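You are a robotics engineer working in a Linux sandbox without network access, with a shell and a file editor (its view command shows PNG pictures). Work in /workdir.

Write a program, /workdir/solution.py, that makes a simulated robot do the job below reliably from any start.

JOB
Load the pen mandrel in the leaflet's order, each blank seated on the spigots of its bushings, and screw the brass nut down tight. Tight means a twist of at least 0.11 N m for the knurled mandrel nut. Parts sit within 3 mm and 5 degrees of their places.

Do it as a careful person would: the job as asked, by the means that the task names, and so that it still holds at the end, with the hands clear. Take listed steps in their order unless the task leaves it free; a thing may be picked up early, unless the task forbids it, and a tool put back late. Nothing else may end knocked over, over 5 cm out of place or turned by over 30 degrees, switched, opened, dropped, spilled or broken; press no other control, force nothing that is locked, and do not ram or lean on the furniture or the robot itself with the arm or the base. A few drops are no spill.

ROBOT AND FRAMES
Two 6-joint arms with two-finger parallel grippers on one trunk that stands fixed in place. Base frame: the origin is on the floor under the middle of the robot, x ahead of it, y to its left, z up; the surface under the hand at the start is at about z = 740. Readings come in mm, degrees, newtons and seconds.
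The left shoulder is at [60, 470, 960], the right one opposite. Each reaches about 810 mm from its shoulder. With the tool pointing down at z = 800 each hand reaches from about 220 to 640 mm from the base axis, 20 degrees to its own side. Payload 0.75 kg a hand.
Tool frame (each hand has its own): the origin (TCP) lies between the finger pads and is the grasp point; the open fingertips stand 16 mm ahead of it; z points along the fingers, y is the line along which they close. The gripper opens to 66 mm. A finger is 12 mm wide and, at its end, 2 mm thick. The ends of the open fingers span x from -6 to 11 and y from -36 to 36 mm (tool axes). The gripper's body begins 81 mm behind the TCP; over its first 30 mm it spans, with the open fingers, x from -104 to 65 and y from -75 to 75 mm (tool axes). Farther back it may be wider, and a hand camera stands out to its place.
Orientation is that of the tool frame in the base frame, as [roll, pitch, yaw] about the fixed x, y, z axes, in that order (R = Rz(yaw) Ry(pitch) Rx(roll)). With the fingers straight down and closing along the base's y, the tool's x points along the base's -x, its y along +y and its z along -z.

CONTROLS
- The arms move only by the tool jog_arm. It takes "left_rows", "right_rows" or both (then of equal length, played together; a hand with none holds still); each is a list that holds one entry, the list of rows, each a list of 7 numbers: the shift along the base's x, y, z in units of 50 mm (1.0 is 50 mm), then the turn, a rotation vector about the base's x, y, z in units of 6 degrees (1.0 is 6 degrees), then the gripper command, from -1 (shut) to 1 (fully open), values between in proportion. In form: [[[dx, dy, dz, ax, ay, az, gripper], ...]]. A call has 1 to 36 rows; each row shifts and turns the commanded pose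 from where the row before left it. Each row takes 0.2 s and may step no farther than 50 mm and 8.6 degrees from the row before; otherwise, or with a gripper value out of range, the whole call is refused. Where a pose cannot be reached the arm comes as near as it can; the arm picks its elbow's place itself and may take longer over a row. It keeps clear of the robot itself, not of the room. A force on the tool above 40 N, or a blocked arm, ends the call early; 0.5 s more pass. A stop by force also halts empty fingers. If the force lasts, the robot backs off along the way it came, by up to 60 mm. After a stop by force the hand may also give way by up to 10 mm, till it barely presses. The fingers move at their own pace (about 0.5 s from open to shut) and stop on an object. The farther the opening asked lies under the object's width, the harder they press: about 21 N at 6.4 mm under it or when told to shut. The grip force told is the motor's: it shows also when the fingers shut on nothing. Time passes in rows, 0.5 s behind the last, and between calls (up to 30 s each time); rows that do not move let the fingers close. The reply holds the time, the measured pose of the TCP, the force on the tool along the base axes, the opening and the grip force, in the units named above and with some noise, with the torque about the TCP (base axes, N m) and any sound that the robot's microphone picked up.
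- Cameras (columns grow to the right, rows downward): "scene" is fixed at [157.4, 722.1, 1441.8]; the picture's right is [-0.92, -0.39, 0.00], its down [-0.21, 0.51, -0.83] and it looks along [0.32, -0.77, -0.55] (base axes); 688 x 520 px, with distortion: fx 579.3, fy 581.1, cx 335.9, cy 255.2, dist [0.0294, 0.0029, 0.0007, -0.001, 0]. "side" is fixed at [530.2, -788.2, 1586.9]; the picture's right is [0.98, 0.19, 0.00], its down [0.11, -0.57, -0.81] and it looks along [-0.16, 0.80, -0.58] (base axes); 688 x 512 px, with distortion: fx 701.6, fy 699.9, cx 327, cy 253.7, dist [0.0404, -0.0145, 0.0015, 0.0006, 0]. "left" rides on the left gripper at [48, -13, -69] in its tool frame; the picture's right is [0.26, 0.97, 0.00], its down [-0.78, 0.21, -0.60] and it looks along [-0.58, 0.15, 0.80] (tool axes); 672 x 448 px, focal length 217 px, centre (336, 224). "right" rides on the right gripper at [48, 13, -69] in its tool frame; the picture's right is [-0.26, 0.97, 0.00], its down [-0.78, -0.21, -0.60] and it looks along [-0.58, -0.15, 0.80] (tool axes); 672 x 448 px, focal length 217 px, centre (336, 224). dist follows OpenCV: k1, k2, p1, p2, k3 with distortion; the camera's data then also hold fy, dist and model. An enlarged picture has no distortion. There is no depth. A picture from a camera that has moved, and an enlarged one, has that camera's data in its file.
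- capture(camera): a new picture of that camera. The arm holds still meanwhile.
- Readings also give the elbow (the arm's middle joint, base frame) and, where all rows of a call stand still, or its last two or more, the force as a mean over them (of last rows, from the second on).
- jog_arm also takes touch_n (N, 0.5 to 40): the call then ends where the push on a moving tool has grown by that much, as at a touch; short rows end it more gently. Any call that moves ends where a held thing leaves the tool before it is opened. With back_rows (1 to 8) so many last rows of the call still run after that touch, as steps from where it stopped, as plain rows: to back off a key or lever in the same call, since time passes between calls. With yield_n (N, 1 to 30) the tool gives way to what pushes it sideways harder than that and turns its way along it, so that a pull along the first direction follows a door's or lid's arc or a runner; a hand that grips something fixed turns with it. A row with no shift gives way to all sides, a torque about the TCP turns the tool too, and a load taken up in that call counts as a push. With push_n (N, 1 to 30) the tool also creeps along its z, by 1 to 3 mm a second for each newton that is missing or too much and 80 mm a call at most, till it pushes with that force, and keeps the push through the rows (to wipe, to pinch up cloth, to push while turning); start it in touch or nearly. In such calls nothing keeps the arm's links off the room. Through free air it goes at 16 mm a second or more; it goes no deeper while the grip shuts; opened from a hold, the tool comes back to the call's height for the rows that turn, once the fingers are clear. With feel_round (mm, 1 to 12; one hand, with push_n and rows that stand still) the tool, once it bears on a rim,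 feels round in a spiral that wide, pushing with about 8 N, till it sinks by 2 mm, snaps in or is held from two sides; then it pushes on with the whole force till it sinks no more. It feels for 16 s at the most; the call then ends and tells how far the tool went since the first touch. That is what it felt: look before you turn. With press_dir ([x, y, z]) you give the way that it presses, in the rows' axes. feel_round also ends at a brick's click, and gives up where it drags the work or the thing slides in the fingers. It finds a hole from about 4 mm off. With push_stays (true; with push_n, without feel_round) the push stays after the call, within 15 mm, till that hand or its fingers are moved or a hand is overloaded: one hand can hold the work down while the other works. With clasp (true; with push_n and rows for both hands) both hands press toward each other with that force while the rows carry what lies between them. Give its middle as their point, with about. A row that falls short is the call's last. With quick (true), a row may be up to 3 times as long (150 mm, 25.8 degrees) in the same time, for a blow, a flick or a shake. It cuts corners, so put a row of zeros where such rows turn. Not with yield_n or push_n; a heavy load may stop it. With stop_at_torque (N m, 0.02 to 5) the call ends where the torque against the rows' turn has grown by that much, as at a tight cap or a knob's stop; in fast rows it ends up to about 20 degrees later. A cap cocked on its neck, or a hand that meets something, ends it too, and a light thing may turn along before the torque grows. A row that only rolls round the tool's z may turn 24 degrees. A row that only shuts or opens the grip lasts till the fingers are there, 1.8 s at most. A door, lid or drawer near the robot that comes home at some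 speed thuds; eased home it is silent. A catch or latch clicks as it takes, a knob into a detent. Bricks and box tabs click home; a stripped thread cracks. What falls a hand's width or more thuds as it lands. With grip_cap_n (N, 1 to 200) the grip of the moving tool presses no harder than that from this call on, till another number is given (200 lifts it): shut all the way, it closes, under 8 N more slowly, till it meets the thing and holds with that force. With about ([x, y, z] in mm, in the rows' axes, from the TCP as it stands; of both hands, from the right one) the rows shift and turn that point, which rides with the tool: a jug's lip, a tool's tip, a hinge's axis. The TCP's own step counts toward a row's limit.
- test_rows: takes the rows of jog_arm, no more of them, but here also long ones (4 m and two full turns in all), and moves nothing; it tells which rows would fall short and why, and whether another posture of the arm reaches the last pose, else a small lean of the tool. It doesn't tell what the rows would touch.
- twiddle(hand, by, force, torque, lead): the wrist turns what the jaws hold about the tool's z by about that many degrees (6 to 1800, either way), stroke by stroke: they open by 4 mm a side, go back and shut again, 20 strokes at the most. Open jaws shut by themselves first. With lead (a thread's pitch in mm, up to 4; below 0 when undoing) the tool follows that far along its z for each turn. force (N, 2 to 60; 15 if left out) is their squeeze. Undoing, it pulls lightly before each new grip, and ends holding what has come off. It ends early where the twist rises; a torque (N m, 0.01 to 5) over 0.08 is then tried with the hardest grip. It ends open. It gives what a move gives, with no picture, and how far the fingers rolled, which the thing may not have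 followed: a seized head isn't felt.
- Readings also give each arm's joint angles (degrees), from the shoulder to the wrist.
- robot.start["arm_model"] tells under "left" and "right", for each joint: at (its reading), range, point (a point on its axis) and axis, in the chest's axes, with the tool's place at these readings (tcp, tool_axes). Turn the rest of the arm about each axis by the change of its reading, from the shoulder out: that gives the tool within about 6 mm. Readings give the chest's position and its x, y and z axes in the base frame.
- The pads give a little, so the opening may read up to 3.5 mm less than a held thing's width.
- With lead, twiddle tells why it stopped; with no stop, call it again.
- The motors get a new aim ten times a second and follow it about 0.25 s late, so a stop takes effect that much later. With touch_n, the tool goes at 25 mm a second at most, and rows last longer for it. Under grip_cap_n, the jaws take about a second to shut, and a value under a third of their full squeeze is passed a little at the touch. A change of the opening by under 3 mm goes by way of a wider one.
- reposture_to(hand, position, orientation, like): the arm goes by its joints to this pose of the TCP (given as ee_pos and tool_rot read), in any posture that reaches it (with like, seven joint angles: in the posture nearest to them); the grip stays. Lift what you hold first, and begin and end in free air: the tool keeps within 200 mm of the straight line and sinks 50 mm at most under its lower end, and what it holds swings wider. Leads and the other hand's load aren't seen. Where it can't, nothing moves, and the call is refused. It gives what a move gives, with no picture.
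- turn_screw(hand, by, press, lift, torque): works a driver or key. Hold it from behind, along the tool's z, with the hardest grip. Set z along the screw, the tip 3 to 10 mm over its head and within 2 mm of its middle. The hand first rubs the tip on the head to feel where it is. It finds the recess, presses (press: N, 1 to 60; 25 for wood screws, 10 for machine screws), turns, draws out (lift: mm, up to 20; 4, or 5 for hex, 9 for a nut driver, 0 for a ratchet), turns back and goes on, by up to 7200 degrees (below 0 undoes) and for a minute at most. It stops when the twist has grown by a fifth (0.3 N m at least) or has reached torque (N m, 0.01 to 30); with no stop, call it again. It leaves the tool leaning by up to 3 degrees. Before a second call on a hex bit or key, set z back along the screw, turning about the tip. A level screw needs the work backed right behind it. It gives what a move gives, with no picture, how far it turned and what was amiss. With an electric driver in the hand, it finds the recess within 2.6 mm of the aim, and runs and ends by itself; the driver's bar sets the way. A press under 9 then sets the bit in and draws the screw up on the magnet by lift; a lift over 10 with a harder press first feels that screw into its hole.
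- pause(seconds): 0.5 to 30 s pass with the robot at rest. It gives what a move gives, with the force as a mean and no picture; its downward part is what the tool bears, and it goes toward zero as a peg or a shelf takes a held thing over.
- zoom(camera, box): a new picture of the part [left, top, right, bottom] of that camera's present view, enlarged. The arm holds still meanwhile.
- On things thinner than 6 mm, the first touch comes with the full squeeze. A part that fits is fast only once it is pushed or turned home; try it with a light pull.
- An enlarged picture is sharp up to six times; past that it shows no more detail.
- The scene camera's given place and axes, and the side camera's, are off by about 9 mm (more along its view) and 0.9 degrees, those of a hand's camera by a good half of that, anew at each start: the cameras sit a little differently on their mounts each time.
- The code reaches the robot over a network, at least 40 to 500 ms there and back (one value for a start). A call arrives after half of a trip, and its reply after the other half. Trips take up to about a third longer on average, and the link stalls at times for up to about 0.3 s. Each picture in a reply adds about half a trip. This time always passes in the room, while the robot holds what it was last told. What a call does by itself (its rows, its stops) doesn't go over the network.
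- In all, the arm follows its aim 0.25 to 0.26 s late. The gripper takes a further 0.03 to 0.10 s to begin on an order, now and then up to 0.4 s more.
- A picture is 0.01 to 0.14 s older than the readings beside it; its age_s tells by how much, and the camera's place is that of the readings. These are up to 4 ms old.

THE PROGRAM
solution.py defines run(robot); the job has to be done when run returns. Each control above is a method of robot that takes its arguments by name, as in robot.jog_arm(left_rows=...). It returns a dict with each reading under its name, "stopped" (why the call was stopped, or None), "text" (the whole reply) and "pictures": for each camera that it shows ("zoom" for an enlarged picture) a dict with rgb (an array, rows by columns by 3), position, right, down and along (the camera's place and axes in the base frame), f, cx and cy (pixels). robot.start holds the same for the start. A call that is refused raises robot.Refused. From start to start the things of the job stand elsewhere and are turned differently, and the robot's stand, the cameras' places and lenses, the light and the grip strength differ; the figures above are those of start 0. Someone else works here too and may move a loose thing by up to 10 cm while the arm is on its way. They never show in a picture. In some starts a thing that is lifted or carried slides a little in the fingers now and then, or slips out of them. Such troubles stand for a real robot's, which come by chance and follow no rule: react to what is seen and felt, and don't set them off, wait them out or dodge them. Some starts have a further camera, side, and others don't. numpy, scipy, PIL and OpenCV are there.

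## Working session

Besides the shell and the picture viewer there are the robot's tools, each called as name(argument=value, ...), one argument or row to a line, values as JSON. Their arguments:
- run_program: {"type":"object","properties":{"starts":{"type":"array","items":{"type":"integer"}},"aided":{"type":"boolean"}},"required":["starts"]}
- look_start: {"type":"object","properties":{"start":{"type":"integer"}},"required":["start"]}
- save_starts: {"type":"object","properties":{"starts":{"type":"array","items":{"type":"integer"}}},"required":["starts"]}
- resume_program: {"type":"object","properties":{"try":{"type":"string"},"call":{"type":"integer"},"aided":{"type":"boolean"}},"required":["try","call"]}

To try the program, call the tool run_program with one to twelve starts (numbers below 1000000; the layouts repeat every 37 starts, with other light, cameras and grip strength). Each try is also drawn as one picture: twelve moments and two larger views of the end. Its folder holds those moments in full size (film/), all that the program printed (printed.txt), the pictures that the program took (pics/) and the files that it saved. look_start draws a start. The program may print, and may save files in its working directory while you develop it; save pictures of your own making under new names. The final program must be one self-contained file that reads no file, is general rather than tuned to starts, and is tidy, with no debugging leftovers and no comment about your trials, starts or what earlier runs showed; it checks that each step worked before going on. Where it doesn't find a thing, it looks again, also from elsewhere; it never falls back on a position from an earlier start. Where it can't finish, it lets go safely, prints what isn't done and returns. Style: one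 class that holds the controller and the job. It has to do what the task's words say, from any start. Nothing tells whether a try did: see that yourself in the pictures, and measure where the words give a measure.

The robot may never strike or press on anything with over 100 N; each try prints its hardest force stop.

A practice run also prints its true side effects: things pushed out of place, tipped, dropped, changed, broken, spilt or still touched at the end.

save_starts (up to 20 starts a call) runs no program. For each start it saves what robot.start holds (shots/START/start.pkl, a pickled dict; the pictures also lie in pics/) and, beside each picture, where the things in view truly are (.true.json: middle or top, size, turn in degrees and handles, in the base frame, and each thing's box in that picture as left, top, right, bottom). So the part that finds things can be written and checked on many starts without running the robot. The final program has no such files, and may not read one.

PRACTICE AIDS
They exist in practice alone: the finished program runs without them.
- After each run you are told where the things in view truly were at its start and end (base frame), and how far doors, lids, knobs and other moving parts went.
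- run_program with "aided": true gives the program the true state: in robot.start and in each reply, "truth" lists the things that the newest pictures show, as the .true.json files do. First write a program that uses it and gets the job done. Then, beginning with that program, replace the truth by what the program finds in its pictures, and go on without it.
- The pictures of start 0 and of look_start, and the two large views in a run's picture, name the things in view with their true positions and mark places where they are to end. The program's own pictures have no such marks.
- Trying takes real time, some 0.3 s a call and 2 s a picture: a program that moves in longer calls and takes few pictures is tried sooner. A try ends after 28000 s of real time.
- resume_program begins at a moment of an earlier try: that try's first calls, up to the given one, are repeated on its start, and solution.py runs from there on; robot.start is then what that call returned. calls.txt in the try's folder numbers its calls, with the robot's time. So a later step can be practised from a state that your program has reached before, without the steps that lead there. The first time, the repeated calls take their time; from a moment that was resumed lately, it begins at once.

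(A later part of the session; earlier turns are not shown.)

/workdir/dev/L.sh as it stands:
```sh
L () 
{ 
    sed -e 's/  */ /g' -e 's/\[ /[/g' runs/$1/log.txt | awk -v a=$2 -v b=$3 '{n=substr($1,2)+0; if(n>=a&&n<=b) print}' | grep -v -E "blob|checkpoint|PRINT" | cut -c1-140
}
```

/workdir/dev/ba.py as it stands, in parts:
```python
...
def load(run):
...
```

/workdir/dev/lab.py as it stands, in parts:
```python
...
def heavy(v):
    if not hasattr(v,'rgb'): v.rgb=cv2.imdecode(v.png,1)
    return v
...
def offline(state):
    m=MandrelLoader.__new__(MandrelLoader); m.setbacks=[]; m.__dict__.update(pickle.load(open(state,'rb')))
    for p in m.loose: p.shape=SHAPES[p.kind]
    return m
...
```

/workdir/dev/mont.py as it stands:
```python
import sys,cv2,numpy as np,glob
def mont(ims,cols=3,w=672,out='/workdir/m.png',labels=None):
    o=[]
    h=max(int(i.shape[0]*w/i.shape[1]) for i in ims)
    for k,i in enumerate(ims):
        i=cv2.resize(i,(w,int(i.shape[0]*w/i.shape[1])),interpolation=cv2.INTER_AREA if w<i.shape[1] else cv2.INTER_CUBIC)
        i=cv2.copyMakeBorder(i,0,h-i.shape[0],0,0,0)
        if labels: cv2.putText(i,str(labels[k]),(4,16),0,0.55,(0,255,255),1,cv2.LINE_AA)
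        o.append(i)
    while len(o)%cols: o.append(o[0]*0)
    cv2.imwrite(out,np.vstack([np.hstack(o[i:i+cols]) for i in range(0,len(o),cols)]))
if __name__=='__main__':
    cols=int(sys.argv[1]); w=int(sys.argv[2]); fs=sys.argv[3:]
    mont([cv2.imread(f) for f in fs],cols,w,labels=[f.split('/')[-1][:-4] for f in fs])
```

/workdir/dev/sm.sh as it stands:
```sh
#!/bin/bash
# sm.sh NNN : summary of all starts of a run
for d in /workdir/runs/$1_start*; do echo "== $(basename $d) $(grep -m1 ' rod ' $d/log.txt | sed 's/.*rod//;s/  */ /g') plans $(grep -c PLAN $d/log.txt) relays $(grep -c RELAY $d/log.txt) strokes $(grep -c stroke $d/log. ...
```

run_program(
  starts=[119,40,84,25,26,27,28,29,30,68,32,33],
)

```text
start 119: the program ran to its end; ended at 1494 s after 850 calls; force stops 0; side effects: none; picture: runs/040_start119/film.png
truly, at the start (base frame, mm): black spacer middle [352.0, -59.0, 747.0], turned -14.0 degrees; end bushing middle [241.0, -6.0, 749.0], turned -133.0 degrees; purple pen blank middle [508.0, -122.0, 766.0], turned 113.0 degrees; middle bushing middle [262.0, -64.0, 752.0], turned 89.0 degrees; yellow pen blank middle [281.0, -117.0, 762.0], turned 57.0 degrees; end bushing middle [361.0, -202.0, 767.0], turned -70.0 degrees; black spacer middle [423.0, -24.0, 755.0], turned -126.0 degrees; nylon washer middle [271.0, -235.0, 768.0], turned -70.0 degrees; knurled mandrel nut middle [306.0, -6.0, 748.0], turned -70.0 degrees; left peg board middle [383.0, 120.0, 760.0], turned -90.0 degrees; maple peg middle [328.0, -353.0, 784.0], turned -90.0 degrees; maple peg middle [273.0, -353.0, 784.0], turned -90.0 degrees; right peg board middle [339.0, -210.0, 760.0], turned -70.0 degrees; maple peg middle [383.0, -353.0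, 784.0], turned -90.0 degrees; maple peg middle [328.0, -407.0, 784.0], turned -90.0 degrees; maple peg middle [273.0, -407.0, 784.0], turned -90.0 degrees
truly, at the end (base frame, mm): black spacer middle [398.0, -30.0, 920.0], turned 4.0 degrees; end bushing middle [398.0, -30.0, 793.0], turned -4.0 degrees; purple pen blank middle [398.0, -29.0, 821.0], turned -176.0 degrees; middle bushing middle [398.0, -30.0, 852.0], turned 33.0 degrees; yellow pen blank middle [398.0, -30.0, 880.0], turned -1.0 degrees; end bushing middle [398.0, -30.0, 904.0], turned 35.0 degrees; black spacer middle [398.0, -30.0, 777.0], turned -26.0 degrees; nylon washer middle [398.0, -30.0, 929.0], turned -149.0 degrees; knurled mandrel nut middle [398.0, -30.0, 940.0], turned -81.0 degrees; maple peg middle [273.0, -407.0, 784.0], turned -90.0 degrees; maple peg middle [328.0, -407.0, 784.0], turned -90.0 degrees; maple peg middle [273.0, -353.0, 784.0], turned -90.0 degrees; maple peg middle [328.0, -353.0, 784.0], turned -90.0 degrees; maple peg middle [383.0, -407.0, 784.0], turned -90.0 degrees; maple peg middle [383.0, -353.0, 784.0], turned -90.0 degrees; amber pressure plate middle [263.0, 390.0, 745.0], turned -90.0 degrees

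start 40: the program ran to its end; ended at 1494 s after 914 calls; force stops 0; side effects: none; picture: runs/040_start40/film.png
truly, at the start (base frame, mm): black spacer middle [365.0, 39.0, 747.0], turned 17.0 degrees; end bushing middle [566.0, 214.0, 749.0], turned -60.0 degrees; purple pen blank middle [377.0, 116.0, 766.0], turned 157.0 degrees; middle bushing middle [318.0, 47.0, 752.0], turned -15.0 degrees; yellow pen blank middle [495.0, 13.0, 762.0], turned -95.0 degrees; end bushing middle [420.0, -174.0, 767.0], turned -114.0 degrees; black spacer middle [565.0, -81.0, 747.0], turned 152.0 degrees; nylon washer middle [333.0, -135.0, 768.0], turned -114.0 degrees; knurled mandrel nut middle [333.0, -32.0, 748.0], turned 126.0 degrees; right peg board middle [399.0, -164.0, 760.0], turned -114.0 degrees; maple peg middle [323.0, -303.0, 784.0], turned -90.0 degrees; maple peg middle [378.0, -303.0, 784.0], turned -90.0 degrees; left peg board middle [433.0, 170.0, 760.0], turned -90.0 degrees; maple peg middle [433.0, -303.0, 784.0], turned -90.0 degrees; maple peg middle [323.0, -357.0, 784.0], turned -90.0 degrees; maple peg middle [378.0, -357.0, 784.0], turned -90.0 degrees
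truly, at the end (base frame, mm): black spacer middle [448.0, 20.0, 920.0], turned 57.0 degrees; end bushing middle [448.0, 20.0, 793.0], turned -62.0 degrees; purple pen blank middle [448.0, 20.0, 821.0], turned -179.0 degrees; middle bushing middle [448.0, 20.0, 852.0], turned -88.0 degrees; yellow pen blank middle [448.0, 20.0, 880.0], turned -88.0 degrees; end bushing middle [448.0, 20.0, 904.0], turned -57.0 degrees; black spacer middle [448.0, 20.0, 777.0], turned -116.0 degrees; nylon washer middle [448.0, 20.0, 929.0], turned -67.0 degrees; knurled mandrel nut middle [448.0, 20.0, 940.0], turned 63.0 degrees; maple peg middle [323.0, -357.0, 784.0], turned -90.0 degrees; maple peg middle [378.0, -357.0, 784.0], turned -90.0 degrees; maple peg middle [323.0, -303.0, 784.0], turned -90.0 degrees; mug tree post middle [413.0, -680.0, 862.0], turned -90.0 degrees; maple peg middle [378.0, -303.0, 784.0], turned -90.0 degrees; maple peg middle [433.0, -357.0, 784.0], turned -90.0 degrees; amber pressure plate middle [313.0, 440.0, 745.0], turned -90.0 degrees

start 84: the program ran to its end; ended at 548 s after 336 calls; force stops 0; side effects: none; picture: runs/040_start84/film.png
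truly, at the start (base frame, mm): black spacer middle [330.0, 258.0, 747.0], turned -140.0 degrees; end bushing middle [522.0, 287.0, 749.0], turned 76.0 degrees; purple pen blank middle [395.0, 42.0, 766.0], turned -52.0 degrees; middle bushing middle [364.0, 196.0, 752.0], turned -88.0 degrees; yellow pen blank middle [482.0, 183.0, 762.0], turned 131.0 degrees; end bushing middle [464.0, -39.0, 767.0], turned -83.0 degrees; black spacer middle [374.0, -130.0, 747.0], turned -99.0 degrees; nylon washer middle [369.0, -51.0, 768.0], turned -83.0 degrees; knurled mandrel nut middle [504.0, 49.0, 748.0], turned -110.0 degrees; maple peg middle [273.0, -203.0, 784.0], turned -90.0 degrees; maple peg middle [328.0, -203.0, 784.0], turned -90.0 degrees; maple peg middle [383.0, -203.0, 784.0], turned -90.0 degrees; right peg board middle [440.0, -42.0, 760.0], turned -83.0 degrees; maple peg middle [273.0, -257.0, 784.0], turned -90.0 degrees; maple peg middle [328.0, -257.0, 784.0], turned -90.0 degrees; maple peg middle [383.0, -257.0, 784.0], turned -90.0 degrees
truly, at the end (base frame, mm): black spacer middle [330.0, 258.0, 747.0], turned -140.0 degrees; end bushing middle [522.0, 287.0, 749.0], turned 76.0 degrees; purple pen blank middle [395.0, 42.0, 766.0], turned -52.0 degrees; middle bushing middle [364.0, 196.0, 752.0], turned -88.0 degrees; yellow pen blank middle [482.0, 183.0, 762.0], turned 131.0 degrees; end bushing middle [398.0, 120.0, 779.0], turned -175.0 degrees; black spacer middle [374.0, -130.0, 747.0], turned -99.0 degrees; nylon washer middle [368.0, -50.0, 768.0], turned -83.0 degrees; knurled mandrel nut middle [504.0, 49.0, 748.0], turned -110.0 degrees; mug tree post middle [363.0, -580.0, 862.0], turned -90.0 degrees; amber pressure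 plate middle [263.0, 540.0, 745.0], turned -90.0 degrees; star knob middle [383.0, 485.0, 753.0], turned -90.0 degrees; mug tree foot middle [348.0, -400.0, 751.0], turned -90.0 degrees; maple peg middle [273.0, -257.0, 784.0], turned -90.0 degrees; maple peg middle [328.0, -257.0, 784.0], turned -90.0 degrees; post board middle [328.0, -580.0, 749.0], turned -90.0 degrees

start 25: the program ran to its end; ended at 1578 s after 1142 calls; force stops 1, the hardest at 40 N; side effects: none; picture: runs/040_start25/film.png
truly, at the start (base frame, mm): black spacer middle [428.0, 203.0, 747.0], turned -131.0 degrees; end bushing middle [413.0, 306.0, 767.0], turned 143.0 degrees; purple pen blank middle [530.0, 30.0, 766.0], turned -94.0 degrees; middle bushing middle [472.0, 63.0, 752.0], turned -12.0 degrees; yellow pen blank middle [523.0, 178.0, 762.0], turned -116.0 degrees; end bushing middle [449.0, -39.0, 767.0], turned -87.0 degrees; black spacer middle [378.0, -152.0, 747.0], turned -23.0 degrees; nylon washer middle [353.0, -44.0, 768.0], turned -87.0 degrees; knurled mandrel nut middle [475.0, -134.0, 748.0], turned 97.0 degrees; maple peg middle [323.0, -203.0, 784.0], turned -90.0 degrees; maple peg middle [378.0, -203.0, 784.0], turned -90.0 degrees; maple peg middle [323.0, -257.0, 784.0], turned -90.0 degrees; maple peg middle [433.0, -203.0, 784.0], turned -90.0 degrees; maple peg middle [378.0, -257.0, 784.0], turned -90.0 degrees; right peg board middle [425.0, -40.0, 760.0], turned -87.0 degrees; maple peg middle [433.0, -257.0, 784.0], turned -90.0 degrees
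truly, at the end (base frame, mm): black spacer middle [448.0, 120.0, 777.0], turned 92.0 degrees; end bushing middle [448.0, 120.0, 793.0], turned 147.0 degrees; purple pen blank middle [449.0, 120.0, 821.0], turned -92.0 degrees; middle bushing middle [448.0, 120.0, 852.0], turned -117.0 degrees; yellow pen blank middle [448.0, 120.0, 880.0], turned -92.0 degrees; end bushing middle [448.0, 120.0, 904.0], turned -63.0 degrees; black spacer middle [448.0, 120.0, 920.0], turned 14.0 degrees; nylon washer middle [448.0, 120.0, 929.0], turned -97.0 degrees; knurled mandrel nut middle [448.0, 120.0, 940.0], turned 11.0 degrees; mug tree post middle [413.0, -580.0, 862.0], turned -90.0 degrees; maple peg middle [323.0, -257.0, 784.0], turned -90.0 degrees; amber pressure plate middle [313.0, 540.0, 745.0], turned -90.0 degrees; mug tree foot middle [398.0, -400.0, 751.0], turned -90.0 degrees; post board middle [378.0, -580.0, 749.0], turned -90.0 degrees; maple peg middle [378.0, -257.0, 784.0], turned -90.0 degrees; star knob middle [433.0, 485.0, 753.0], turned -90.0 degrees

start 26: the program ran to its end; ended at 1044 s after 785 calls; force stops 0; side effects: none; picture: runs/040_start26/film.png
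truly, at the start (base frame, mm): black spacer middle [476.0, -71.0, 747.0], turned -156.0 degrees; end bushing middle [522.0, -52.0, 749.0], turned 7.0 degrees; purple pen blank middle [462.0, -152.0, 766.0], turned 65.0 degrees; middle bushing middle [413.0, -37.0, 752.0], turned 41.0 degrees; yellow pen blank middle [468.0, -214.0, 762.0], turned 55.0 degrees; end bushing middle [365.0, -303.0, 767.0], turned -73.0 degrees; black spacer middle [290.0, -223.0, 747.0], turned 6.0 degrees; nylon washer middle [273.0, -331.0, 768.0], turned -73.0 degrees; knurled mandrel nut middle [351.0, -219.0, 748.0], turned 33.0 degrees; maple peg middle [383.0, -453.0, 784.0], turned -90.0 degrees; maple peg middle [328.0, -453.0, 784.0], turned -90.0 degrees; maple peg middle [383.0, -507.0, 784.0], turned -90.0 degrees; maple peg middle [273.0, -453.0, 784.0], turned -90.0 degrees; maple peg middle [328.0, -507.0, 784.0], turned -90.0 degrees; right peg board middle [342.0, -310.0, 760.0], turned -73.0 degrees; maple peg middle [273.0, -507.0, 784.0], turned -90.0 degrees
truly, at the end (base frame, mm): black spacer middle [398.0, -130.0, 920.0], turned 163.0 degrees; end bushing middle [398.0, -130.0, 793.0], turned -74.0 degrees; purple pen blank middle [398.0, -130.0, 821.0], turned -88.0 degrees; middle bushing middle [398.0, -130.0, 852.0], turned 38.0 degrees; yellow pen blank middle [398.0, -130.0, 880.0], turned 0.0 degrees; end bushing middle [398.0, -130.0, 904.0], turned 69.0 degrees; black spacer middle [398.0, -130.0, 777.0], turned -15.0 degrees; nylon washer middle [398.0, -130.0, 929.0], turned -173.0 degrees; knurled mandrel nut middle [398.0, -130.0, 940.0], turned -93.0 degrees; maple peg middle [273.0, -453.0, 784.0], turned -90.0 degrees; maple peg middle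 [273.0, -507.0, 784.0], turned -90.0 degrees; maple peg middle [328.0, -453.0, 784.0], turned -90.0 degrees; maple peg middle [328.0, -507.0, 784.0], turned -90.0 degrees; maple peg middle [383.0, -453.0, 784.0], turned -90.0 degrees; maple peg middle [383.0, -507.0, 784.0], turned -90.0 degrees; dowel board middle [328.0, -480.0, 749.0], turned -90.0 degrees

start 27: the program ran to its end; ended at 1952 s after 1287 calls; force stops 0; side effects: none; picture: runs/040_start27/film.png
truly, at the start (base frame, mm): black spacer middle [435.0, 121.0, 765.0], turned -16.0 degrees; end bushing middle [353.0, -46.0, 749.0], turned 87.0 degrees; purple pen blank middle [357.0, 64.0, 766.0], turned 95.0 degrees; middle bushing middle [297.0, 207.0, 752.0], turned 116.0 degrees; yellow pen blank middle [292.0, 34.0, 762.0], turned 162.0 degrees; end bushing middle [393.0, -184.0, 767.0], turned -92.0 degrees; black spacer middle [461.0, -135.0, 747.0], turned -102.0 degrees; nylon washer middle [297.0, -181.0, 768.0], turned -92.0 degrees; knurled mandrel nut middle [520.0, 58.0, 748.0], turned 90.0 degrees; right peg board middle [369.0, -183.0, 760.0], turned -92.0 degrees; maple peg middle [273.0, -353.0, 784.0], turned -90.0 degrees; left peg board middle [389.0, 142.0, 760.0], turned -86.0 degrees; maple peg middle [328.0, -353.0, 784.0], turned -90.0 degrees; maple peg middle [383.0, -353.0, 784.0], turned -90.0 degrees; maple peg middle [273.0, -407.0, 784.0], turned -90.0 degrees; maple peg middle [328.0, -407.0, 784.0], turned -90.0 degrees
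truly, at the end (base frame, mm): black spacer middle [398.0, -30.0, 920.0], turned -124.0 degrees; end bushing middle [398.0, -30.0, 904.0], turned -91.0 degrees; purple pen blank middle [398.0, -30.0, 821.0], turned 178.0 degrees; middle bushing middle [398.0, -30.0, 852.0], turned -92.0 degrees; yellow pen blank middle [398.0, -30.0, 880.0], turned -91.0 degrees; end bushing middle [398.0, -30.0, 793.0], turned -159.0 degrees; black spacer middle [398.0, -30.0, 777.0], turned 33.0 degrees; nylon washer middle [398.0, -30.0, 929.0], turned -171.0 degrees; knurled mandrel nut middle [398.0, -30.0, 945.0], turned -20.0 degrees; maple peg middle [273.0, -407.0, 784.0], turned -90.0 degrees; maple peg middle [328.0, -407.0, 784.0], turned -90.0 degrees; maple peg middle [273.0, -353.0, 784.0], turned -90.0 degrees; maple peg middle [328.0, -353.0, 784.0], turned -90.0 degrees; maple peg middle [383.0, -407.0, 784.0], turned -90.0 degrees; maple peg middle [383.0, -353.0, 784.0], turned -90.0 degrees; amber pressure plate middle [263.0, 390.0, 745.0], turned -90.0 degrees

start 28: the program ran to its end; ended at 1470 s after 876 calls; force stops 0; side effects: none; picture: runs/040_start28/film.png
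truly, at the start (base frame, mm): black spacer middle [461.0, 263.0, 747.0], turned 6.0 degrees; end bushing middle [329.0, 209.0, 749.0], turned -20.0 degrees; purple pen blank middle [523.0, 222.0, 766.0], turned -153.0 degrees; middle bushing middle [339.0, 16.0, 752.0], turned 15.0 degrees; yellow pen blank middle [496.0, 109.0, 762.0], turned 177.0 degrees; end bushing middle [492.0, -181.0, 767.0], turned -99.0 degrees; black spacer middle [305.0, 89.0, 747.0], turned -10.0 degrees; nylon washer middle [397.0, -166.0, 768.0], turned -99.0 degrees; knurled mandrel nut middle [408.0, -53.0, 748.0], turned 35.0 degrees; left peg board middle [433.0, 170.0, 760.0], turned -90.0 degrees; maple peg middle [323.0, -303.0, 784.0], turned -90.0 degrees; star knob middle [433.0, 385.0, 753.0], turned -90.0 degrees; right peg board middle [469.0, -177.0, 760.0], turned -99.0 degrees; maple peg middle [378.0, -303.0, 784.0], turned -90.0 degrees; amber pressure plate middle [313.0, 440.0, 745.0], turned -90.0 degrees; maple peg middle [433.0, -303.0, 784.0], turned -90.0 degrees
truly, at the end (base frame, mm): black spacer middle [448.0, 20.0, 920.0], turned 46.0 degrees; end bushing middle [448.0, 20.0, 793.0], turned 54.0 degrees; purple pen blank middle [447.0, 20.0, 821.0], turned 92.0 degrees; middle bushing middle [448.0, 20.0, 852.0], turned -48.0 degrees; yellow pen blank middle [448.0, 20.0, 880.0], turned -178.0 degrees; end bushing middle [448.0, 20.0, 904.0], turned -19.0 degrees; black spacer middle [448.0, 20.0, 777.0], turned -95.0 degrees; nylon washer middle [448.0, 20.0, 929.0], turned -2.0 degrees; knurled mandrel nut middle [448.0, 20.0, 940.0], turned -42.0 degrees; maple peg middle [323.0, -357.0, 784.0], turned -90.0 degrees; maple peg middle [378.0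, -357.0, 784.0], turned -90.0 degrees; maple peg middle [323.0, -303.0, 784.0], turned -90.0 degrees; mug tree post middle [413.0, -680.0, 862.0], turned -90.0 degrees; maple peg middle [378.0, -303.0, 784.0], turned -90.0 degrees; amber pressure plate middle [313.0, 440.0, 745.0], turned -90.0 degrees; mug tree foot middle [398.0, -500.0, 751.0], turned -90.0 degrees

start 29: the program ran to its end; ended at 1214 s after 822 calls; force stops 0; side effects: none; picture: runs/040_start29/film.png
truly, at the start (base frame, mm): black spacer middle [391.0, 270.0, 747.0], turned -45.0 degrees; end bushing middle [457.0, 137.0, 749.0], turned -56.0 degrees; purple pen blank middle [328.0, 46.0, 766.0], turned 5.0 degrees; middle bushing middle [450.0, 174.0, 752.0], turned 88.0 degrees; yellow pen blank middle [447.0, -235.0, 762.0], turned 61.0 degrees; end bushing middle [358.0, -40.0, 767.0], turned -94.0 degrees; black spacer middle [503.0, -107.0, 747.0], turned -70.0 degrees; nylon washer middle [262.0, -33.0, 768.0], turned -94.0 degrees; knurled mandrel nut middle [258.0, 96.0, 748.0], turned -136.0 degrees; maple peg middle [273.0, -253.0, 784.0], turned -90.0 degrees; maple peg middle [328.0, -253.0, 784.0], turned -90.0 degrees; right peg board middle [334.0, -38.0, 760.0], turned -94.0 degrees; maple peg middle [383.0, -253.0, 784.0], turned -90.0 degrees; maple peg middle [273.0, -307.0, 784.0], turned -90.0 degrees; maple peg middle [328.0, -307.0, 784.0], turned -90.0 degrees; left peg board middle [383.0, 220.0, 760.0], turned -90.0 degrees
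truly, at the end (base frame, mm): black spacer middle [398.0, 70.0, 920.0], turned -5.0 degrees; end bushing middle [398.0, 70.0, 793.0], turned -3.0 degrees; purple pen blank middle [398.0, 70.0, 821.0], turned -89.0 degrees; middle bushing middle [398.0, 70.0, 852.0], turned -51.0 degrees; yellow pen blank middle [398.0, 69.0, 880.0], turned -89.0 degrees; end bushing middle [398.0, 69.0, 904.0], turned -78.0 degrees; black spacer middle [398.0, 70.0, 777.0], turned -69.0 degrees; nylon washer middle [398.0, 69.0, 929.0], turned -46.0 degrees; knurled mandrel nut middle [398.0, 70.0, 940.0], turned -106.0 degrees; mug tree post middle [363.0, -630.0, 862.0], turned -90.0 degrees; maple peg middle [273.0, -307.0, 784.0], turned -90.0 degrees; maple peg middle [328.0, -307.0, 784.0], turned -90.0 degrees; mug tree foot middle [348.0, -450.0, 751.0], turned -90.0 degrees; maple peg middle [383.0, -307.0, 784.0], turned -90.0 degrees; amber pressure plate middle [263.0, 490.0, 745.0], turned -90.0 degrees; star knob middle [383.0, 435.0, 753.0], turned -90.0 degrees

start 30: the program ran to its end; ended at 1291 s after 969 calls; force stops 0; side effects: none; picture: runs/040_start30/film.png
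truly, at the start (base frame, mm): black spacer middle [530.0, 76.0, 747.0], turned -36.0 degrees; end bushing middle [380.0, 209.0, 749.0], turned -43.0 degrees; purple pen blank middle [388.0, 346.0, 766.0], turned 2.0 degrees; middle bushing middle [570.0, 331.0, 752.0], turned 82.0 degrees; yellow pen blank middle [311.0, -35.0, 762.0], turned -45.0 degrees; end bushing middle [471.0, -16.0, 767.0], turned -104.0 degrees; black spacer middle [382.0, -116.0, 747.0], turned -29.0 degrees; nylon washer middle [378.0, 6.0, 768.0], turned -104.0 degrees; knurled mandrel nut middle [546.0, 178.0, 748.0], turned 56.0 degrees; maple peg middle [323.0, -203.0, 784.0], turned -90.0 degrees; maple peg middle [378.0, -203.0, 784.0], turned -90.0 degrees; maple peg middle [433.0, -203.0, 784.0], turned -90.0 degrees; maple peg middle [323.0, -257.0, 784.0], turned -90.0 degrees; right peg board middle [448.0, -10.0, 760.0], turned -104.0 degrees; maple peg middle [378.0, -257.0, 784.0], turned -90.0 degrees; maple peg middle [433.0, -257.0, 784.0], turned -90.0 degrees
truly, at the end (base frame, mm): black spacer middle [448.0, 120.0, 920.0], turned -7.0 degrees; end bushing middle [448.0, 120.0, 793.0], turned 158.0 degrees; purple pen blank middle [448.0, 120.0, 821.0], turned 85.0 degrees; middle bushing middle [448.0, 120.0, 852.0], turned 22.0 degrees; yellow pen blank middle [448.0, 120.0, 880.0], turned -1.0 degrees; end bushing middle [448.0, 120.0, 904.0], turned -84.0 degrees; black spacer middle [448.0, 120.0, 777.0], turned 27.0 degrees; nylon washer middle [448.0, 120.0, 929.0], turned -37.0 degrees; knurled mandrel nut middle [448.0, 120.0, 940.0], turned -20.0 degrees; mug tree post middle [413.0, -580.0, 862.0], turned -90.0 degrees; maple peg middle [323.0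, -257.0, 784.0], turned -90.0 degrees; amber pressure plate middle [313.0, 540.0, 745.0], turned -90.0 degrees; mug tree foot middle [398.0, -400.0, 751.0], turned -90.0 degrees; maple peg middle [378.0, -257.0, 784.0], turned -90.0 degrees; post board middle [378.0, -580.0, 749.0], turned -90.0 degrees; star knob middle [433.0, 485.0, 753.0], turned -90.0 degrees

start 68: the program ran to its end; ended at 1202 s after 861 calls; force stops 0; side effects: none; picture: runs/040_start68/film.png
truly, at the start (base frame, mm): black spacer middle [370.0, -34.0, 755.0], turned 48.0 degrees; end bushing middle [509.0, 150.0, 749.0], turned 125.0 degrees; purple pen blank middle [352.0, 192.0, 750.0], turned -30.0 degrees; middle bushing middle [473.0, 64.0, 752.0], turned 69.0 degrees; yellow pen blank middle [456.0, -319.0, 762.0], turned -8.0 degrees; end bushing middle [327.0, -131.0, 767.0], turned -84.0 degrees; black spacer middle [302.0, -248.0, 747.0], turned 92.0 degrees; nylon washer middle [232.0, -141.0, 768.0], turned -84.0 degrees; knurled mandrel nut middle [509.0, -83.0, 748.0], turned 94.0 degrees; maple peg middle [328.0, -353.0, 784.0], turned -90.0 degrees; maple peg middle [383.0, -353.0, 784.0], turned -90.0 degrees; maple peg middle [273.0, -353.0, 784.0], turned -90.0 degrees; left peg board middle [337.0, 109.0, 760.0], turned -117.0 degrees; maple peg middle [328.0, -407.0, 784.0], turned -90.0 degrees; maple peg middle [383.0, -407.0, 784.0], turned -90.0 degrees; maple peg middle [273.0, -407.0, 784.0], turned -90.0 degrees
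truly, at the end (base frame, mm): black spacer middle [398.0, -30.0, 777.0], turned -91.0 degrees; end bushing middle [398.0, -30.0, 793.0], turned 5.0 degrees; purple pen blank middle [398.0, -30.0, 821.0], turned -92.0 degrees; middle bushing middle [398.0, -30.0, 852.0], turned 119.0 degrees; yellow pen blank middle [398.0, -30.0, 880.0], turned -179.0 degrees; end bushing middle [398.0, -30.0, 904.0], turned 16.0 degrees; black spacer middle [398.0, -30.0, 920.0], turned -167.0 degrees; nylon washer middle [398.0, -30.0, 929.0], turned -174.0 degrees; knurled mandrel nut middle [398.0, -30.0, 940.0], turned 91.0 degrees; maple peg middle [273.0, -407.0, 784.0], turned -90.0 degrees; maple peg middle [328.0, -407.0, 784.0], turned -90.0 degrees; maple peg middle [273.0, -353.0, 784.0], turned -90.0 degrees; maple peg middle [328.0, -353.0, 784.0], turned -90.0 degrees; maple peg middle [383.0, -407.0, 784.0], turned -90.0 degrees; amber pressure plate middle [263.0, 390.0, 745.0], turned -90.0 degrees; maple peg middle [383.0, -353.0, 784.0], turned -90.0 degrees

start 32: the program ran to its end; ended at 1717 s after 1006 calls; force stops 0; side effects: none; picture: runs/040_start32/film.png
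truly, at the start (base frame, mm): black spacer middle [360.0, 94.0, 747.0], turned 54.0 degrees; end bushing middle [517.0, 74.0, 749.0], turned -67.0 degrees; purple pen blank middle [435.0, 164.0, 774.0], turned -14.0 degrees; middle bushing middle [561.0, 339.0, 752.0], turned 23.0 degrees; yellow pen blank middle [376.0, -160.0, 762.0], turned -88.0 degrees; end bushing middle [401.0, -36.0, 767.0], turned -71.0 degrees; black spacer middle [507.0, 209.0, 747.0], turned -141.0 degrees; nylon washer middle [310.0, -68.0, 768.0], turned -71.0 degrees; knurled mandrel nut middle [269.0, 186.0, 748.0], turned 125.0 degrees; mug tree post middle [413.0, -580.0, 862.0], turned -90.0 degrees; left peg board middle [450.0, 316.0, 760.0], turned -93.0 degrees; maple peg middle [323.0, -257.0, 784.0], turned -90.0 degrees; mug tree foot middle [398.0, -400.0, 751.0], turned -90.0 degrees; maple peg middle [378.0, -257.0, 784.0], turned -90.0 degrees; post board middle [378.0, -580.0, 749.0], turned -90.0 degrees; right peg board middle [378.0, -44.0, 760.0], turned -71.0 degrees
truly, at the end (base frame, mm): black spacer middle [448.0, 120.0, 777.0], turned -56.0 degrees; end bushing middle [517.0, 74.0, 749.0], turned -67.0 degrees; purple pen blank middle [448.0, 121.0, 821.0], turned 89.0 degrees; middle bushing middle [448.0, 120.0, 852.0], turned 130.0 degrees; yellow pen blank middle [448.0, 121.0, 880.0], turned 0.0 degrees; end bushing middle [448.0, 120.0, 793.0], turned 95.0 degrees; black spacer middle [507.0, 209.0, 747.0], turned -141.0 degrees; nylon washer middle [310.0, -68.0, 768.0], turned -71.0 degrees; knurled mandrel nut middle [269.0, 186.0, 748.0], turned 125.0 degrees; mug tree post middle [413.0, -580.0, 862.0], turned -90.0 degrees; amber pressure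 plate middle [313.0, 540.0, 745.0], turned -90.0 degrees; maple peg middle [323.0, -257.0, 784.0], turned -90.0 degrees; mug tree foot middle [398.0, -400.0, 751.0], turned -90.0 degrees; star knob middle [433.0, 485.0, 753.0], turned -90.0 degrees; post board middle [378.0, -580.0, 749.0], turned -90.0 degrees; maple peg middle [378.0, -257.0, 784.0], turned -90.0 degrees

start 33: the program ran to its end; ended at 1427 s after 983 calls; force stops 0; side effects: none; picture: runs/040_start33/film.png
truly, at the start (base frame, mm): black spacer middle [466.0, 248.0, 747.0], turned 47.0 degrees; end bushing middle [557.0, 104.0, 749.0], turned -37.0 degrees; purple pen blank middle [327.0, 91.0, 766.0], turned 136.0 degrees; middle bushing middle [457.0, 296.0, 752.0], turned 33.0 degrees; yellow pen blank middle [494.0, -14.0, 762.0], turned -80.0 degrees; end bushing middle [376.0, -75.0, 767.0], turned -75.0 degrees; black spacer middle [302.0, 127.0, 747.0], turned -68.0 degrees; nylon washer middle [284.0, -100.0, 768.0], turned -75.0 degrees; knurled mandrel nut middle [373.0, -183.0, 748.0], turned 19.0 degrees; maple peg middle [323.0, -253.0, 784.0], turned -90.0 degrees; right peg board middle [353.0, -81.0, 760.0], turned -75.0 degrees; left peg board middle [355.0, 228.0, 760.0], turned -88.0 degrees; maple peg middle [378.0, -253.0, 784.0], turned -90.0 degrees; maple peg middle [323.0, -307.0, 784.0], turned -90.0 degrees; maple peg middle [433.0, -253.0, 784.0], turned -90.0 degrees; maple peg middle [378.0, -307.0, 784.0], turned -90.0 degrees
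truly, at the end (base frame, mm): black spacer middle [448.0, 70.0, 920.0], turned 178.0 degrees; end bushing middle [448.0, 70.0, 793.0], turned -106.0 degrees; purple pen blank middle [448.0, 70.0, 821.0], turned -180.0 degrees; middle bushing middle [448.0, 70.0, 852.0], turned -77.0 degrees; yellow pen blank middle [449.0, 69.0, 880.0], turned -122.0 degrees; end bushing middle [448.0, 70.0, 904.0], turned -42.0 degrees; black spacer middle [448.0, 70.0, 777.0], turned -69.0 degrees; nylon washer middle [448.0, 70.0, 929.0], turned -55.0 degrees; knurled mandrel nut middle [448.0, 70.0, 940.0], turned 13.0 degrees; mug tree post middle [413.0, -630.0, 862.0], turned -90.0 degrees; maple peg middle [323.0, -307.0, 784.0], turned -90.0 degrees; maple peg middle [378.0, -307.0, 784.0], turned -90.0 degrees; amber pressure plate middle [313.0, 490.0, 745.0], turned -90.0 degrees; maple peg middle [323.0, -253.0, 784.0], turned -90.0 degrees; mug tree foot middle [398.0, -450.0, 751.0], turned -90.0 degrees; maple peg middle [433.0, -307.0, 784.0], turned -90.0 degrees
```

```bash
cd /workdir; bash dev/sm.sh 040 | cut -c1-170 | head -80
```

```text
== 040_start119  [393.4 -29.2 941.6] 552.69 plans 10 relays 0 strokes 16  right 8.00  [850 1493] cpu 129.97
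[850 1493] PRINT The mandrel is loaded and the nut is tight.
== 040_start25  [442.5 117.9 945. ] 519.89 plans 13 relays 2 strokes 11  left 0.00  [1142 1578] cpu 182.64
[310 404] TROUBLE in advance Runtime the fingers met something on their way down to the middle bushing
[401 564] RECOVERED 3
[435 619] TROUBLE in advance Runtime the fingers met something on their way down to the middle bushing
[436 620] SAYS jog_arm ['stopped in row 1 (left hand): the force on the tool passed its limit at 40 N (the readings are from after the stop); the comm
[436 620] TROUBLE in recover Runtime the left arm stopped: stopped in row 1 (left hand): the force on the tool passed its limit at 40 N (the readings 
[525 773] RECOVERED 3
[1142 1578] PRINT The mandrel is loaded and the nut is tight.
== 040_start26  [ 397.1 -130.5 942.3] 478.45 plans 9 relays 0 strokes 11  right 0.00  [785 1044] cpu 121.48
[785 1044] PRINT The mandrel is loaded and the nut is tight.
== 040_start27  [394. -34.6 941.6] 548.74 plans 11 relays 2 strokes 0  right 8.00  [1287 1952] cpu 311.20
[179 273] SAYS jog_arm ['heard: thud']
[290 415] SAYS jog_arm ['the right forearm leant on something, up to 9 N']
[291 415] SAYS jog_arm ['the right forearm leant on something, up to 23 N']
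[292 416] SAYS jog_arm ['the right forearm leant on something, up to 12 N']
[293 417] SAYS jog_arm ['the right forearm leant on something, up to 13 N']
[294 418] SAYS jog_arm ['the right forearm leant on something, up to 14 N']
[295 419] SAYS jog_arm ['the right forearm leant on something, up to 13 N']
[871 1038] TROUBLE in advance Runtime the nut is not seen on the rod
[954 1213] RECOVERED 8
[954 1213] TROUBLE in advance Runtime the nut is nowhere to be seen
[1035 1388] RECOVERED 8
[1035 1388] TROUBLE in advance Runtime the nut is nowhere to be seen
== 040_start28  [453.6 22.6 943.9] 595.88 plans 9 relays 0 strokes 21  left 32.00  [876 1470] cpu 105.73
[876 1470] PRINT The mandrel is loaded and the nut is tight.
== 040_start29  [392.3 73.4 941.6] 517.44 plans 9 relays 0 strokes 11  left 0.00  [822 1214] cpu 109.85
[822 1214] PRINT The mandrel is loaded and the nut is tight.
== 040_start30  [448.8 116.2 942.5] 525.68 plans 11 relays 1 strokes 11  left 0.00  [969 1291] cpu 143.53
[78 168] TROUBLE in advance Runtime the spacer is no longer where it was seen
[179 331] RECOVERED 0
[969 1291] PRINT The mandrel is loaded and the nut is tight.
== 040_start32  [441.4 123. 938. ] 515.58 plans 6 relays 1 strokes 0  [1006 1717] cpu 269.49
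[474 610] TROUBLE in choose Runtime the end bushing lies where neither hand can take it
[578 813] RECOVERED 5
[578 813] TROUBLE in choose Runtime the end bushing lies where neither hand can take it
[683 1033] RECOVERED 5
[683 1033] TROUBLE in choose Runtime the end bushing lies where neither hand can take it
[788 1252] RECOVERED 5
[788 1252] TROUBLE in choose Runtime the end bushing lies where neither hand can take it
[895 1480] RECOVERED 5
[895 1480] TROUBLE in choose Runtime the end bushing lies where neither hand can take it
[1000 1695] RECOVERED 5
[1000 1695] TROUBLE in choose Runtime the end bushing lies where neither hand can take it
[1006 1717] PRINT Not in place: end bushing, spacer, washer, nut.
== 040_start33  [451.7 70.7 942.3] 559.34 plans 10 relays 1 strokes 18  left 16.00  [983 1427] cpu 127.34
[983 1427] PRINT The mandrel is loaded and the nut is tight.
== 040_start40  [452.7 16.1 941.5] 600.23 plans 9 relays 0 strokes 24  left 32.00  [914 1494] cpu 109.45
[914 1494] PRINT The mandrel is loaded and the nut is tight.
== 040_start68  [406. -30.1 942.4] 559.64 plans 10 relays 1 strokes 17  right 16.00  [861 1202] cpu 147.60
[861 1202] PRINT The mandrel is loaded and the nut is tight.
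== 040_start84  [400.1 112.9 939.2] 493.10 plans 1 relays 0 strokes 0  [336 548] cpu 68.23
[200 376] TROUBLE in advance Runtime the spacer does not go down into its seat
[226 411] TROUBLE in recover Runtime the spacer does not go down into its seat
[253 443] TROUBLE in recover Runtime the spacer does not go down into its seat
[278 472] TROUBLE in recover Runtime the spacer does not go down into its seat
[304 503] TROUBLE in recover Runtime the spacer does not go down into its seat
[330 533] TROUBLE in recover Runtime the spacer does not go down into its seat
[336 548] PRINT Not in place: spacer, end bushing, purple blank, middle bushing, yellow blank, end bushing, spacer, washer, nut.
```

```bash
cd /workdir && . dev/L.sh; grep -E "blob|STOCK|PLAN" runs/040_start84/log.txt | sed -e 's/  */ /g' | cut -c1-190 | head -30; L 040_start84 76 200 | grep -v glide | head -24
```

```text
[79 182] blob grey 0.69 [ 378. -134. 746.] spa 0.82 g0 z1.0 end 0.67 g-4 z-1.0 spa 0.42 g2 z0.0 was 0.34 g2 z0.9
[79 182] blob grey 0.67 [368. 192. 758.] end 0.59 g-4 z1.0 spa 0.39 g-4 z1.0 mid 0.59 g-11 z1.0 end 0.42 g-8 z-1.0
[79 182] blob purple 0.67 [398. 38. 758.] pur 0.87 g-10 z1.0 pur 0.16 g4 z0.0
[79 182] blob yellow 0.67 [510. 46. 746.] nut 0.81 g0 z1.0 nut 0.36 g3 z-1.0 nut 0.28 g3 z0.0 yel 0.15 g0 z1.0
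[79 182] blob grey 0.66 [334. 254. 746.] spa 0.73 g-12 z1.0 end 0.65 g-18 z-1.0 end 0.45 g-15 z1.0 mid 0.37 g-28 z1.0
[79 182] blob grey 0.66 [528. 284. 750.] end 0.63 g-8 z1.0 was 0.35 g-0 z0.9 mid 0.62 g-15 z1.0 spa 0.50 g-10 z1.0
[79 182] blob yellow 0.62 [488. 178. 754.] yel 0.86 g3 z1.0 nut 0.31 g6 z0.0 yel 0.28 g16 z0.1 nut 0.18 g-6 z-1.0
[79 182] blob grey 0.60 [468. -44. 774.] end 0.73 g1 z-1.0 spa 0.69 g8 z1.0 mid 0.37 g-2 z1.0 end 0.34 g5 z1.0
[79 182] blob grey 0.59 [372. -52. 770.] was 0.81 g8 z1.0 end 0.24 g0 z-1.0 spa 0.33 g-6 z0.1 end 0.24 g-4 z1.0
[79 182] blob grey 0.50 [ 558. -198. 746.] spa 0.28 g-4 z-0.1 end 0.19 g-1 z-1.0 spa 0.17 g-6 z1.0 mid 0.15 g-6 z-0.2
[79 182] blob grey 0.48 [ 558. -262. 746.] spa 0.17 g-1 z1.0 end 0.18 g-3 z-1.0 end 0.15 g1 z1.0 was 0.14 g1 z1.0
[105 252] blob grey 0.47 [ 570. -158. 746.] spa 0.29 g9 z0.0 end 0.20 g-1 z-1.0 end 0.15 g-2 z1.0 end 0.22 g7 z-0.1
[105 252] blob grey 0.47 [576. 248. 746.] spa 0.27 g2 z0.1 spa 0.20 g0 z1.0 end 0.19 g-5 z-1.0 end 0.18 g-6 z1.0
[105 252] blob grey 0.43 [ 568. -114. 746.] end 0.11 g-1 z0.0 spa 0.10 g1 z0.0 was 0.08 g3 z1.0 spa 0.06 g-1 z1.0
[105 252] blob grey 0.42 [ 556. -342. 746.] end 0.23 g-1 z-1.0 spa 0.21 g2 z1.0 mid 0.18 g1 z0.9 spa 0.27 g34 z0.1
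[105 252] blob grey 0.40 [172. 362. 758.] mid 0.13 g-0 z-0.1 spa 0.19 g15 z-0.1 end 0.18 g50 z-0.1 spa 0.09 g33 z1.0
[105 252] blob grey 0.39 [238. 434. 750.] spa 0.28 g-2 z-0.2 end 0.20 g-6 z0.2 mid 0.11 g7 z-0.3 spa 0.15 g-12 z1.0
[105 252] blob grey 0.39 [172. 392. 758.] end 0.19 g-3 z-0.1 spa 0.18 g22 z-0.1 was 0.06 g-2 z1.0 mid 0.12 g-5 z-0.2
[105 252] blob grey 0.39 [172. 312. 758.] end 0.07 g26 z-1.0 was 0.06 g21 z1.0 spa 0.28 g-15 z-0.1 end 0.26 g-43 z0.1
[105 252] STOCK sp[ 377 -135 748] en[369 190 745] pu[403 40 757] nu[508 45 748] en[530 283 741] ye[485 176 765] sp[464 -44 773] wa[372 -57 769]
[105 252] PLAN spacer left (345, 35, 0) 0.89 up1.0
[105 252] STOCK sp[377 -135 748] en[369 190 745] pu[403 40 757] nu[508 45 748] en[530 283 741] ye[485 176 765] sp[464 -44 773] wa[372 -57 76
[105 252] rod [400.1 112.9 939.2] 493.10
[105 252] PLAN spacer left (345, 35, 0) 0.89 up1.0
[107 272] fit#0 refit 1 sc 0.80 sz-0.3 d [-1.8 -3.6 -5.3] tilt0.6 tool [39.9 -3.6 63.6]
[116 281] fit#1 refit 2 sc 0.72 sz2.4 d [2. -0.4 -3.1] tilt1.4 tool [13.6 -0.3 31.6]
[139 312] fit#2 look_in_hand 1 sc 0.66 sz0.4 d [2.8 4.2 0.3] tilt0.6 tool [6.8 0.7 7.5]
[140 312] fit#3 see_tip 1 sc 0.71 sz-0.4 d [-1.9 0.1 -4.4] tilt0.0 tool [31.6 -1.8 50.5]
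[150 324] fit#4 see_tip 1 sc 0.63 sz-0.1 d [-0.4 -0.2 -0.7] tilt0.0 tool [18.3 0.6 24. ]
[151 324] fit#5 look_in_hand 1 sc 0.69 sz0.0 d [0.2 0.3 0. ] tilt0.4 tool [7.1 0.7 7.3]
[189 366] feel True 38 err [0.5 1.7 -6.7] stall 30 4.77 F [0.7, -1.6, 10.0] rimz 933.98
[200 376] fit#6 seen_on_rod 1 sc 0.57 sz1.1 d [1.4 3.2 4.3] tilt0.7 tool [37.9 0. 53.5]
[200 376] TROUBLE in advance Runtime the spacer does not go down into its seat
```

```bash
cd /workdir && . dev/L.sh; grep -E "STOCK|PLAN" runs/040_start27/log.txt | sed -e 's/  */ /g' | cut -c1-190 | head -14; L 040_start27 270 300 | head -20; L 040_start27 810 880 | head -30
```

```text
[77 149] STOCK en[349 -48 746] nu[516 57 746] ye[288 32 760] sp[ 456 -138 746] pu[352 62 765] mi[293 205 745] en[ 389 -187 767] wa[ 293 -185 770] sp[430 118 765]
[77 149] PLAN spacer right (270, 15, 0) 1.66 up1.0
[181 275] PLAN end bushing right (270, -140, 0) 6.22 RELAY up-1.0
[225 345] PLAN end bushing right (0, 80, 0) 2.74 up0.0
[298 423] PLAN purple blank right (0, 35, 0) 0.04 up1.0
[370 495] PLAN middle bushing left (195, 30, 0) 0.61 up1.0
[429 560] PLAN yellow blank right (270, 22, 0) 0.02 up1.0
[516 655] PLAN end bushing right (0, -140, 0) 17.75 RELAY up-1.0
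[558 711] PLAN end bushing left (0, 50, 0) 1.36 up0.0
[614 772] PLAN spacer left (60, 30, 0) 0.90 up1.0
[695 848] PLAN washer right (135, 15, 0) 0.02 up1.0
[766 921] PLAN nut left (0, 40, 0) 2.18 up1.0
[954 1213] STOCK 
[1035 1388] STOCK 
[276 403] glide 8 err [-0.2 0.7 0.2] tilt0.9
[276 403] feel True 12 err [-0.2 0.7 -7.8] stall 3 -1.27 F [-1.3, -3.7, 2.8] rimz 940.64
[290 415] SAYS jog_arm ['the right forearm leant on something, up to 9 N']
[291 415] SAYS jog_arm ['the right forearm leant on something, up to 23 N']
[292 416] SAYS jog_arm ['the right forearm leant on something, up to 12 N']
[293 417] SAYS jog_arm ['the right forearm leant on something, up to 13 N']
[294 418] SAYS jog_arm ['the right forearm leant on something, up to 14 N']
[295 419] SAYS jog_arm ['the right forearm leant on something, up to 13 N']
[295 419] glide 19 err [0.9 0.7 -0.3] tilt3.4
[297 420] fit#15 seen_on_rod 1 sc 0.46 sz-0.1 d [0.6 1.1 -0.3] tilt3.4 tool [9. 0.6 12.6]
[298 423] PLAN purple blank right (0, 35, 0) 0.04 up1.0
[300 430] fit#16 refit 1 sc 0.95 sz0.0 d [1.3 -1. 1.8] tilt0.6 tool [41.6 -4.4 71.9]
[811 972] glide 8 err [-0.2 0.2 -0. ] tilt2.0
[812 972] fit#64 see_tip 1 sc 0.68 sz-0.0 d [0. 0.2 -0.2] tilt0.0 tool [18.5 -1.2 32.3]
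[813 972] fit#65 look_in_hand 1 sc 0.51 sz-0.1 d [1. -0.3 -0.5] tilt0.8 tool [3.4 -0.8 14.5]
[817 977] glide 4 err [-0.6 0.6 0.5] tilt0.6
[823 982] glide 6 err [-0.5 0.2 4.8] tilt0.8
[827 985] glide 4 err [-0.9 1.1 -1.6] tilt0.3
[831 988] glide 4 err [-0.5 -0.3 1.1] tilt1.9
[839 995] glide 8 err [0.8 -0.2 2.1] tilt2.3
[844 1000] glide 5 err [0.6 -0.4 0.1] tilt2.5
[850 1004] glide 6 err [-0.1 0.5 2.1] tilt2.8
[855 1008] glide 5 err [-0.5 1.7 -4.2] tilt3.0
[858 1011] glide 3 err [0.1 1.5 1.9] tilt3.9
[858 1011] feel True 31 err [0.2 0.5 -1.9] stall 17 -1.72 F [-3.3, 2.1, 7.2] rimz 935.28
[862 1014] glide 4 err [-0.5 0.3 5. ] tilt2.7
[866 1024] glide 3 err [-0.3 0.2 -6.9] tilt1.5
[868 1026] SWEEP right 8.00
[871 1038] fit#66 seen_on_rod 1 sc 0.71 sz0.4 d [5.9 0. 6. ] tilt0.5 tool [7.3 -4.4 32.2]
[871 1038] TROUBLE in advance Runtime the nut is not seen on the rod
```

```bash
cd /workdir && grep -H calib runs/04*/log.txt runs/038*/log.txt | awk '{print $1,$4}' | sed 's/runs.//;s/.log.txt:.[0-9]*//' | tr '\n' ';' | cut -c1-700; echo; cat > dev/t52.py <<'EOF'
from lab import *
import glob
for d in sorted(glob.glob('/workdir/runs/040_start*')):
    m=offline(d+'/state_s1.pkl'); print(d[-8:],m.errors['left'],m.errors['right'])
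EOF
cd dev; python3 t52.py | sed 's/  */ /g' | cut -c1-170
```

```text
040_start119 0.04;040_start25 0.06;040_start26 0.04;040_start27 0.05;040_start28 0.04;040_start29 0.04;040_start30 0.04;040_start32 0.04;040_start33 0.04;040_start40 0.04;040_start68 0.04;040_start84 0.06;038_start123 0.04;038_start13 0.04;038_start15 0.04;038_start21 0.04;038_start22 0.04;038_start23 0.04;038_start24 0.05;038_start48 0.04;038_start54 0.04;038_start55 0.04;038_start57 0.04;038_start82 0.04;

start119 [-0.2 -0.1 0.1 0.2 0.8 -0.1 -0.8 -5. 0.4 -0.4 0.3 0. ] [-0.6 -0.2 0.3 1.1 1.5 2.7 3.1 3.4 0.8 -0.1 -0.4 0.2]
_start25 [ 1.4 -0. -0.1 -3.3 2.3 2.7 5.7 -1.3 -7.3 -0.2 -0.4 0.2] [ 0.1 -0.2 -0.3 1.3 -0.2 1.5 -5. -0.7 4.5 0.1 0.6 0.1]
_start26 [-1. -0. 0.2 3. -0.4 1.7 3.6 -0.4 -7.1 0.4 0.2 0.2] [ 0.5 0.1 -0.1 -1.3 0.4 -0. -4.3 -1.4 7.8 -0. 0.1 0. ]
_start27 [ 0.9 -0.2 -0. -2.4 2.2 -1.7 -6.6 -1.7 2. -0.1 -1.1 -0.1] [ 1.3 0.1 0.1 -3.9 0.6 -0. -8.9 5.4 8.3 -0.3 -0.3 -0.1]
_start28 [ 0.4 0. -0.2 0.5 0.1 -1. 3.2 1.8 0.2 0. 0.1 -0.1] [ 0.2 -0. 0.1 1.2 -3.4 -0.7 9.5 -3.6 -13.5 0. 0.4 -0. ]
_start29 [ 0.2 0.1 -0.2 -0. 1.9 4.2 -1.9 5.1 7.1 -0.4 0.3 0.3] [-0.9 -0.2 -0.1 3.4 1.4 -2.2 1.8 -4.4 -5. 0.2 0.2 -0.2]
_start30 [-0.4 -0.3 0.1 -0.6 -1.1 1.4 -0.9 1.9 -9.2 0.2 0.4 0.1] [ 0.1 0. -0.3 -2.3 1.9 -3.8 -2.8 2.9 -0.6 -0.1 -0.1 -0.4]
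_start32 [ 0.8 0.2 0.1 -0.2 3.3 -2.6 -1.7 0.4 5.3 0.1 0.3 -0.2] [-0.6 -0.1 0.4 3.8 -0.8 3. -0.8 -2.3 5. -0.2 -0.2 0.3]
_start33 [ 0.7 -0.1 -0.2 -1. 0.4 -0. 2. -0.9 -5.6 -0.4 -0.5 -0. ] [ 1.4 0.2 -0.2 -3. -2.6 -4. 0.6 -2.8 -2.5 -0.9 0.3 -0.3]
_start40 [-0.6 -0.3 0.4 0.1 -2.6 -1.5 0.4 -3.1 -2.3 0.3 0.5 -0.1] [-0.8 -0.1 0.1 0.7 0.2 1.1 -5.2 -5.5 5.5 0.4 0.1 0.1]
_start68 [ 1.2 -0.1 -0.1 -2.1 -0.5 -2.6 5.9 -0.2 -9.1 0.8 -0.4 -0.2] [ 0.9 0.3 -0.4 -1.5 -2.6 1.4 1.5 -1.3 0.7 -0.5 -0.2 0.1]
_start84 [ 1.7 -0.1 -0.2 -5.8 0.5 -0.3 -5.6 3.2 11.7 0.1 -0.4 -0. ] [ 1.1 0.4 -0.2 -3.9 -1. -0.1 1.9 1.8 -0.7 -0.1 0.2 -0. ]
```

```bash
cd /workdir && cat > dev/t53.py <<'EOF'
from lab import *
from mont import mont
V,T,I=pickle.load(open('/workdir/runs/%s/views.pkl'%sys.argv[1],'rb'))
mont([heavy(v).rgb[...,::-1].copy() for v in V[:18:2]],3,448,labels=[v.hand+str(i) for i,v in enumerate(V[:18:2])])
EOF
cd dev; python3 t53.py 040_start84
```

```text
(no output)
```

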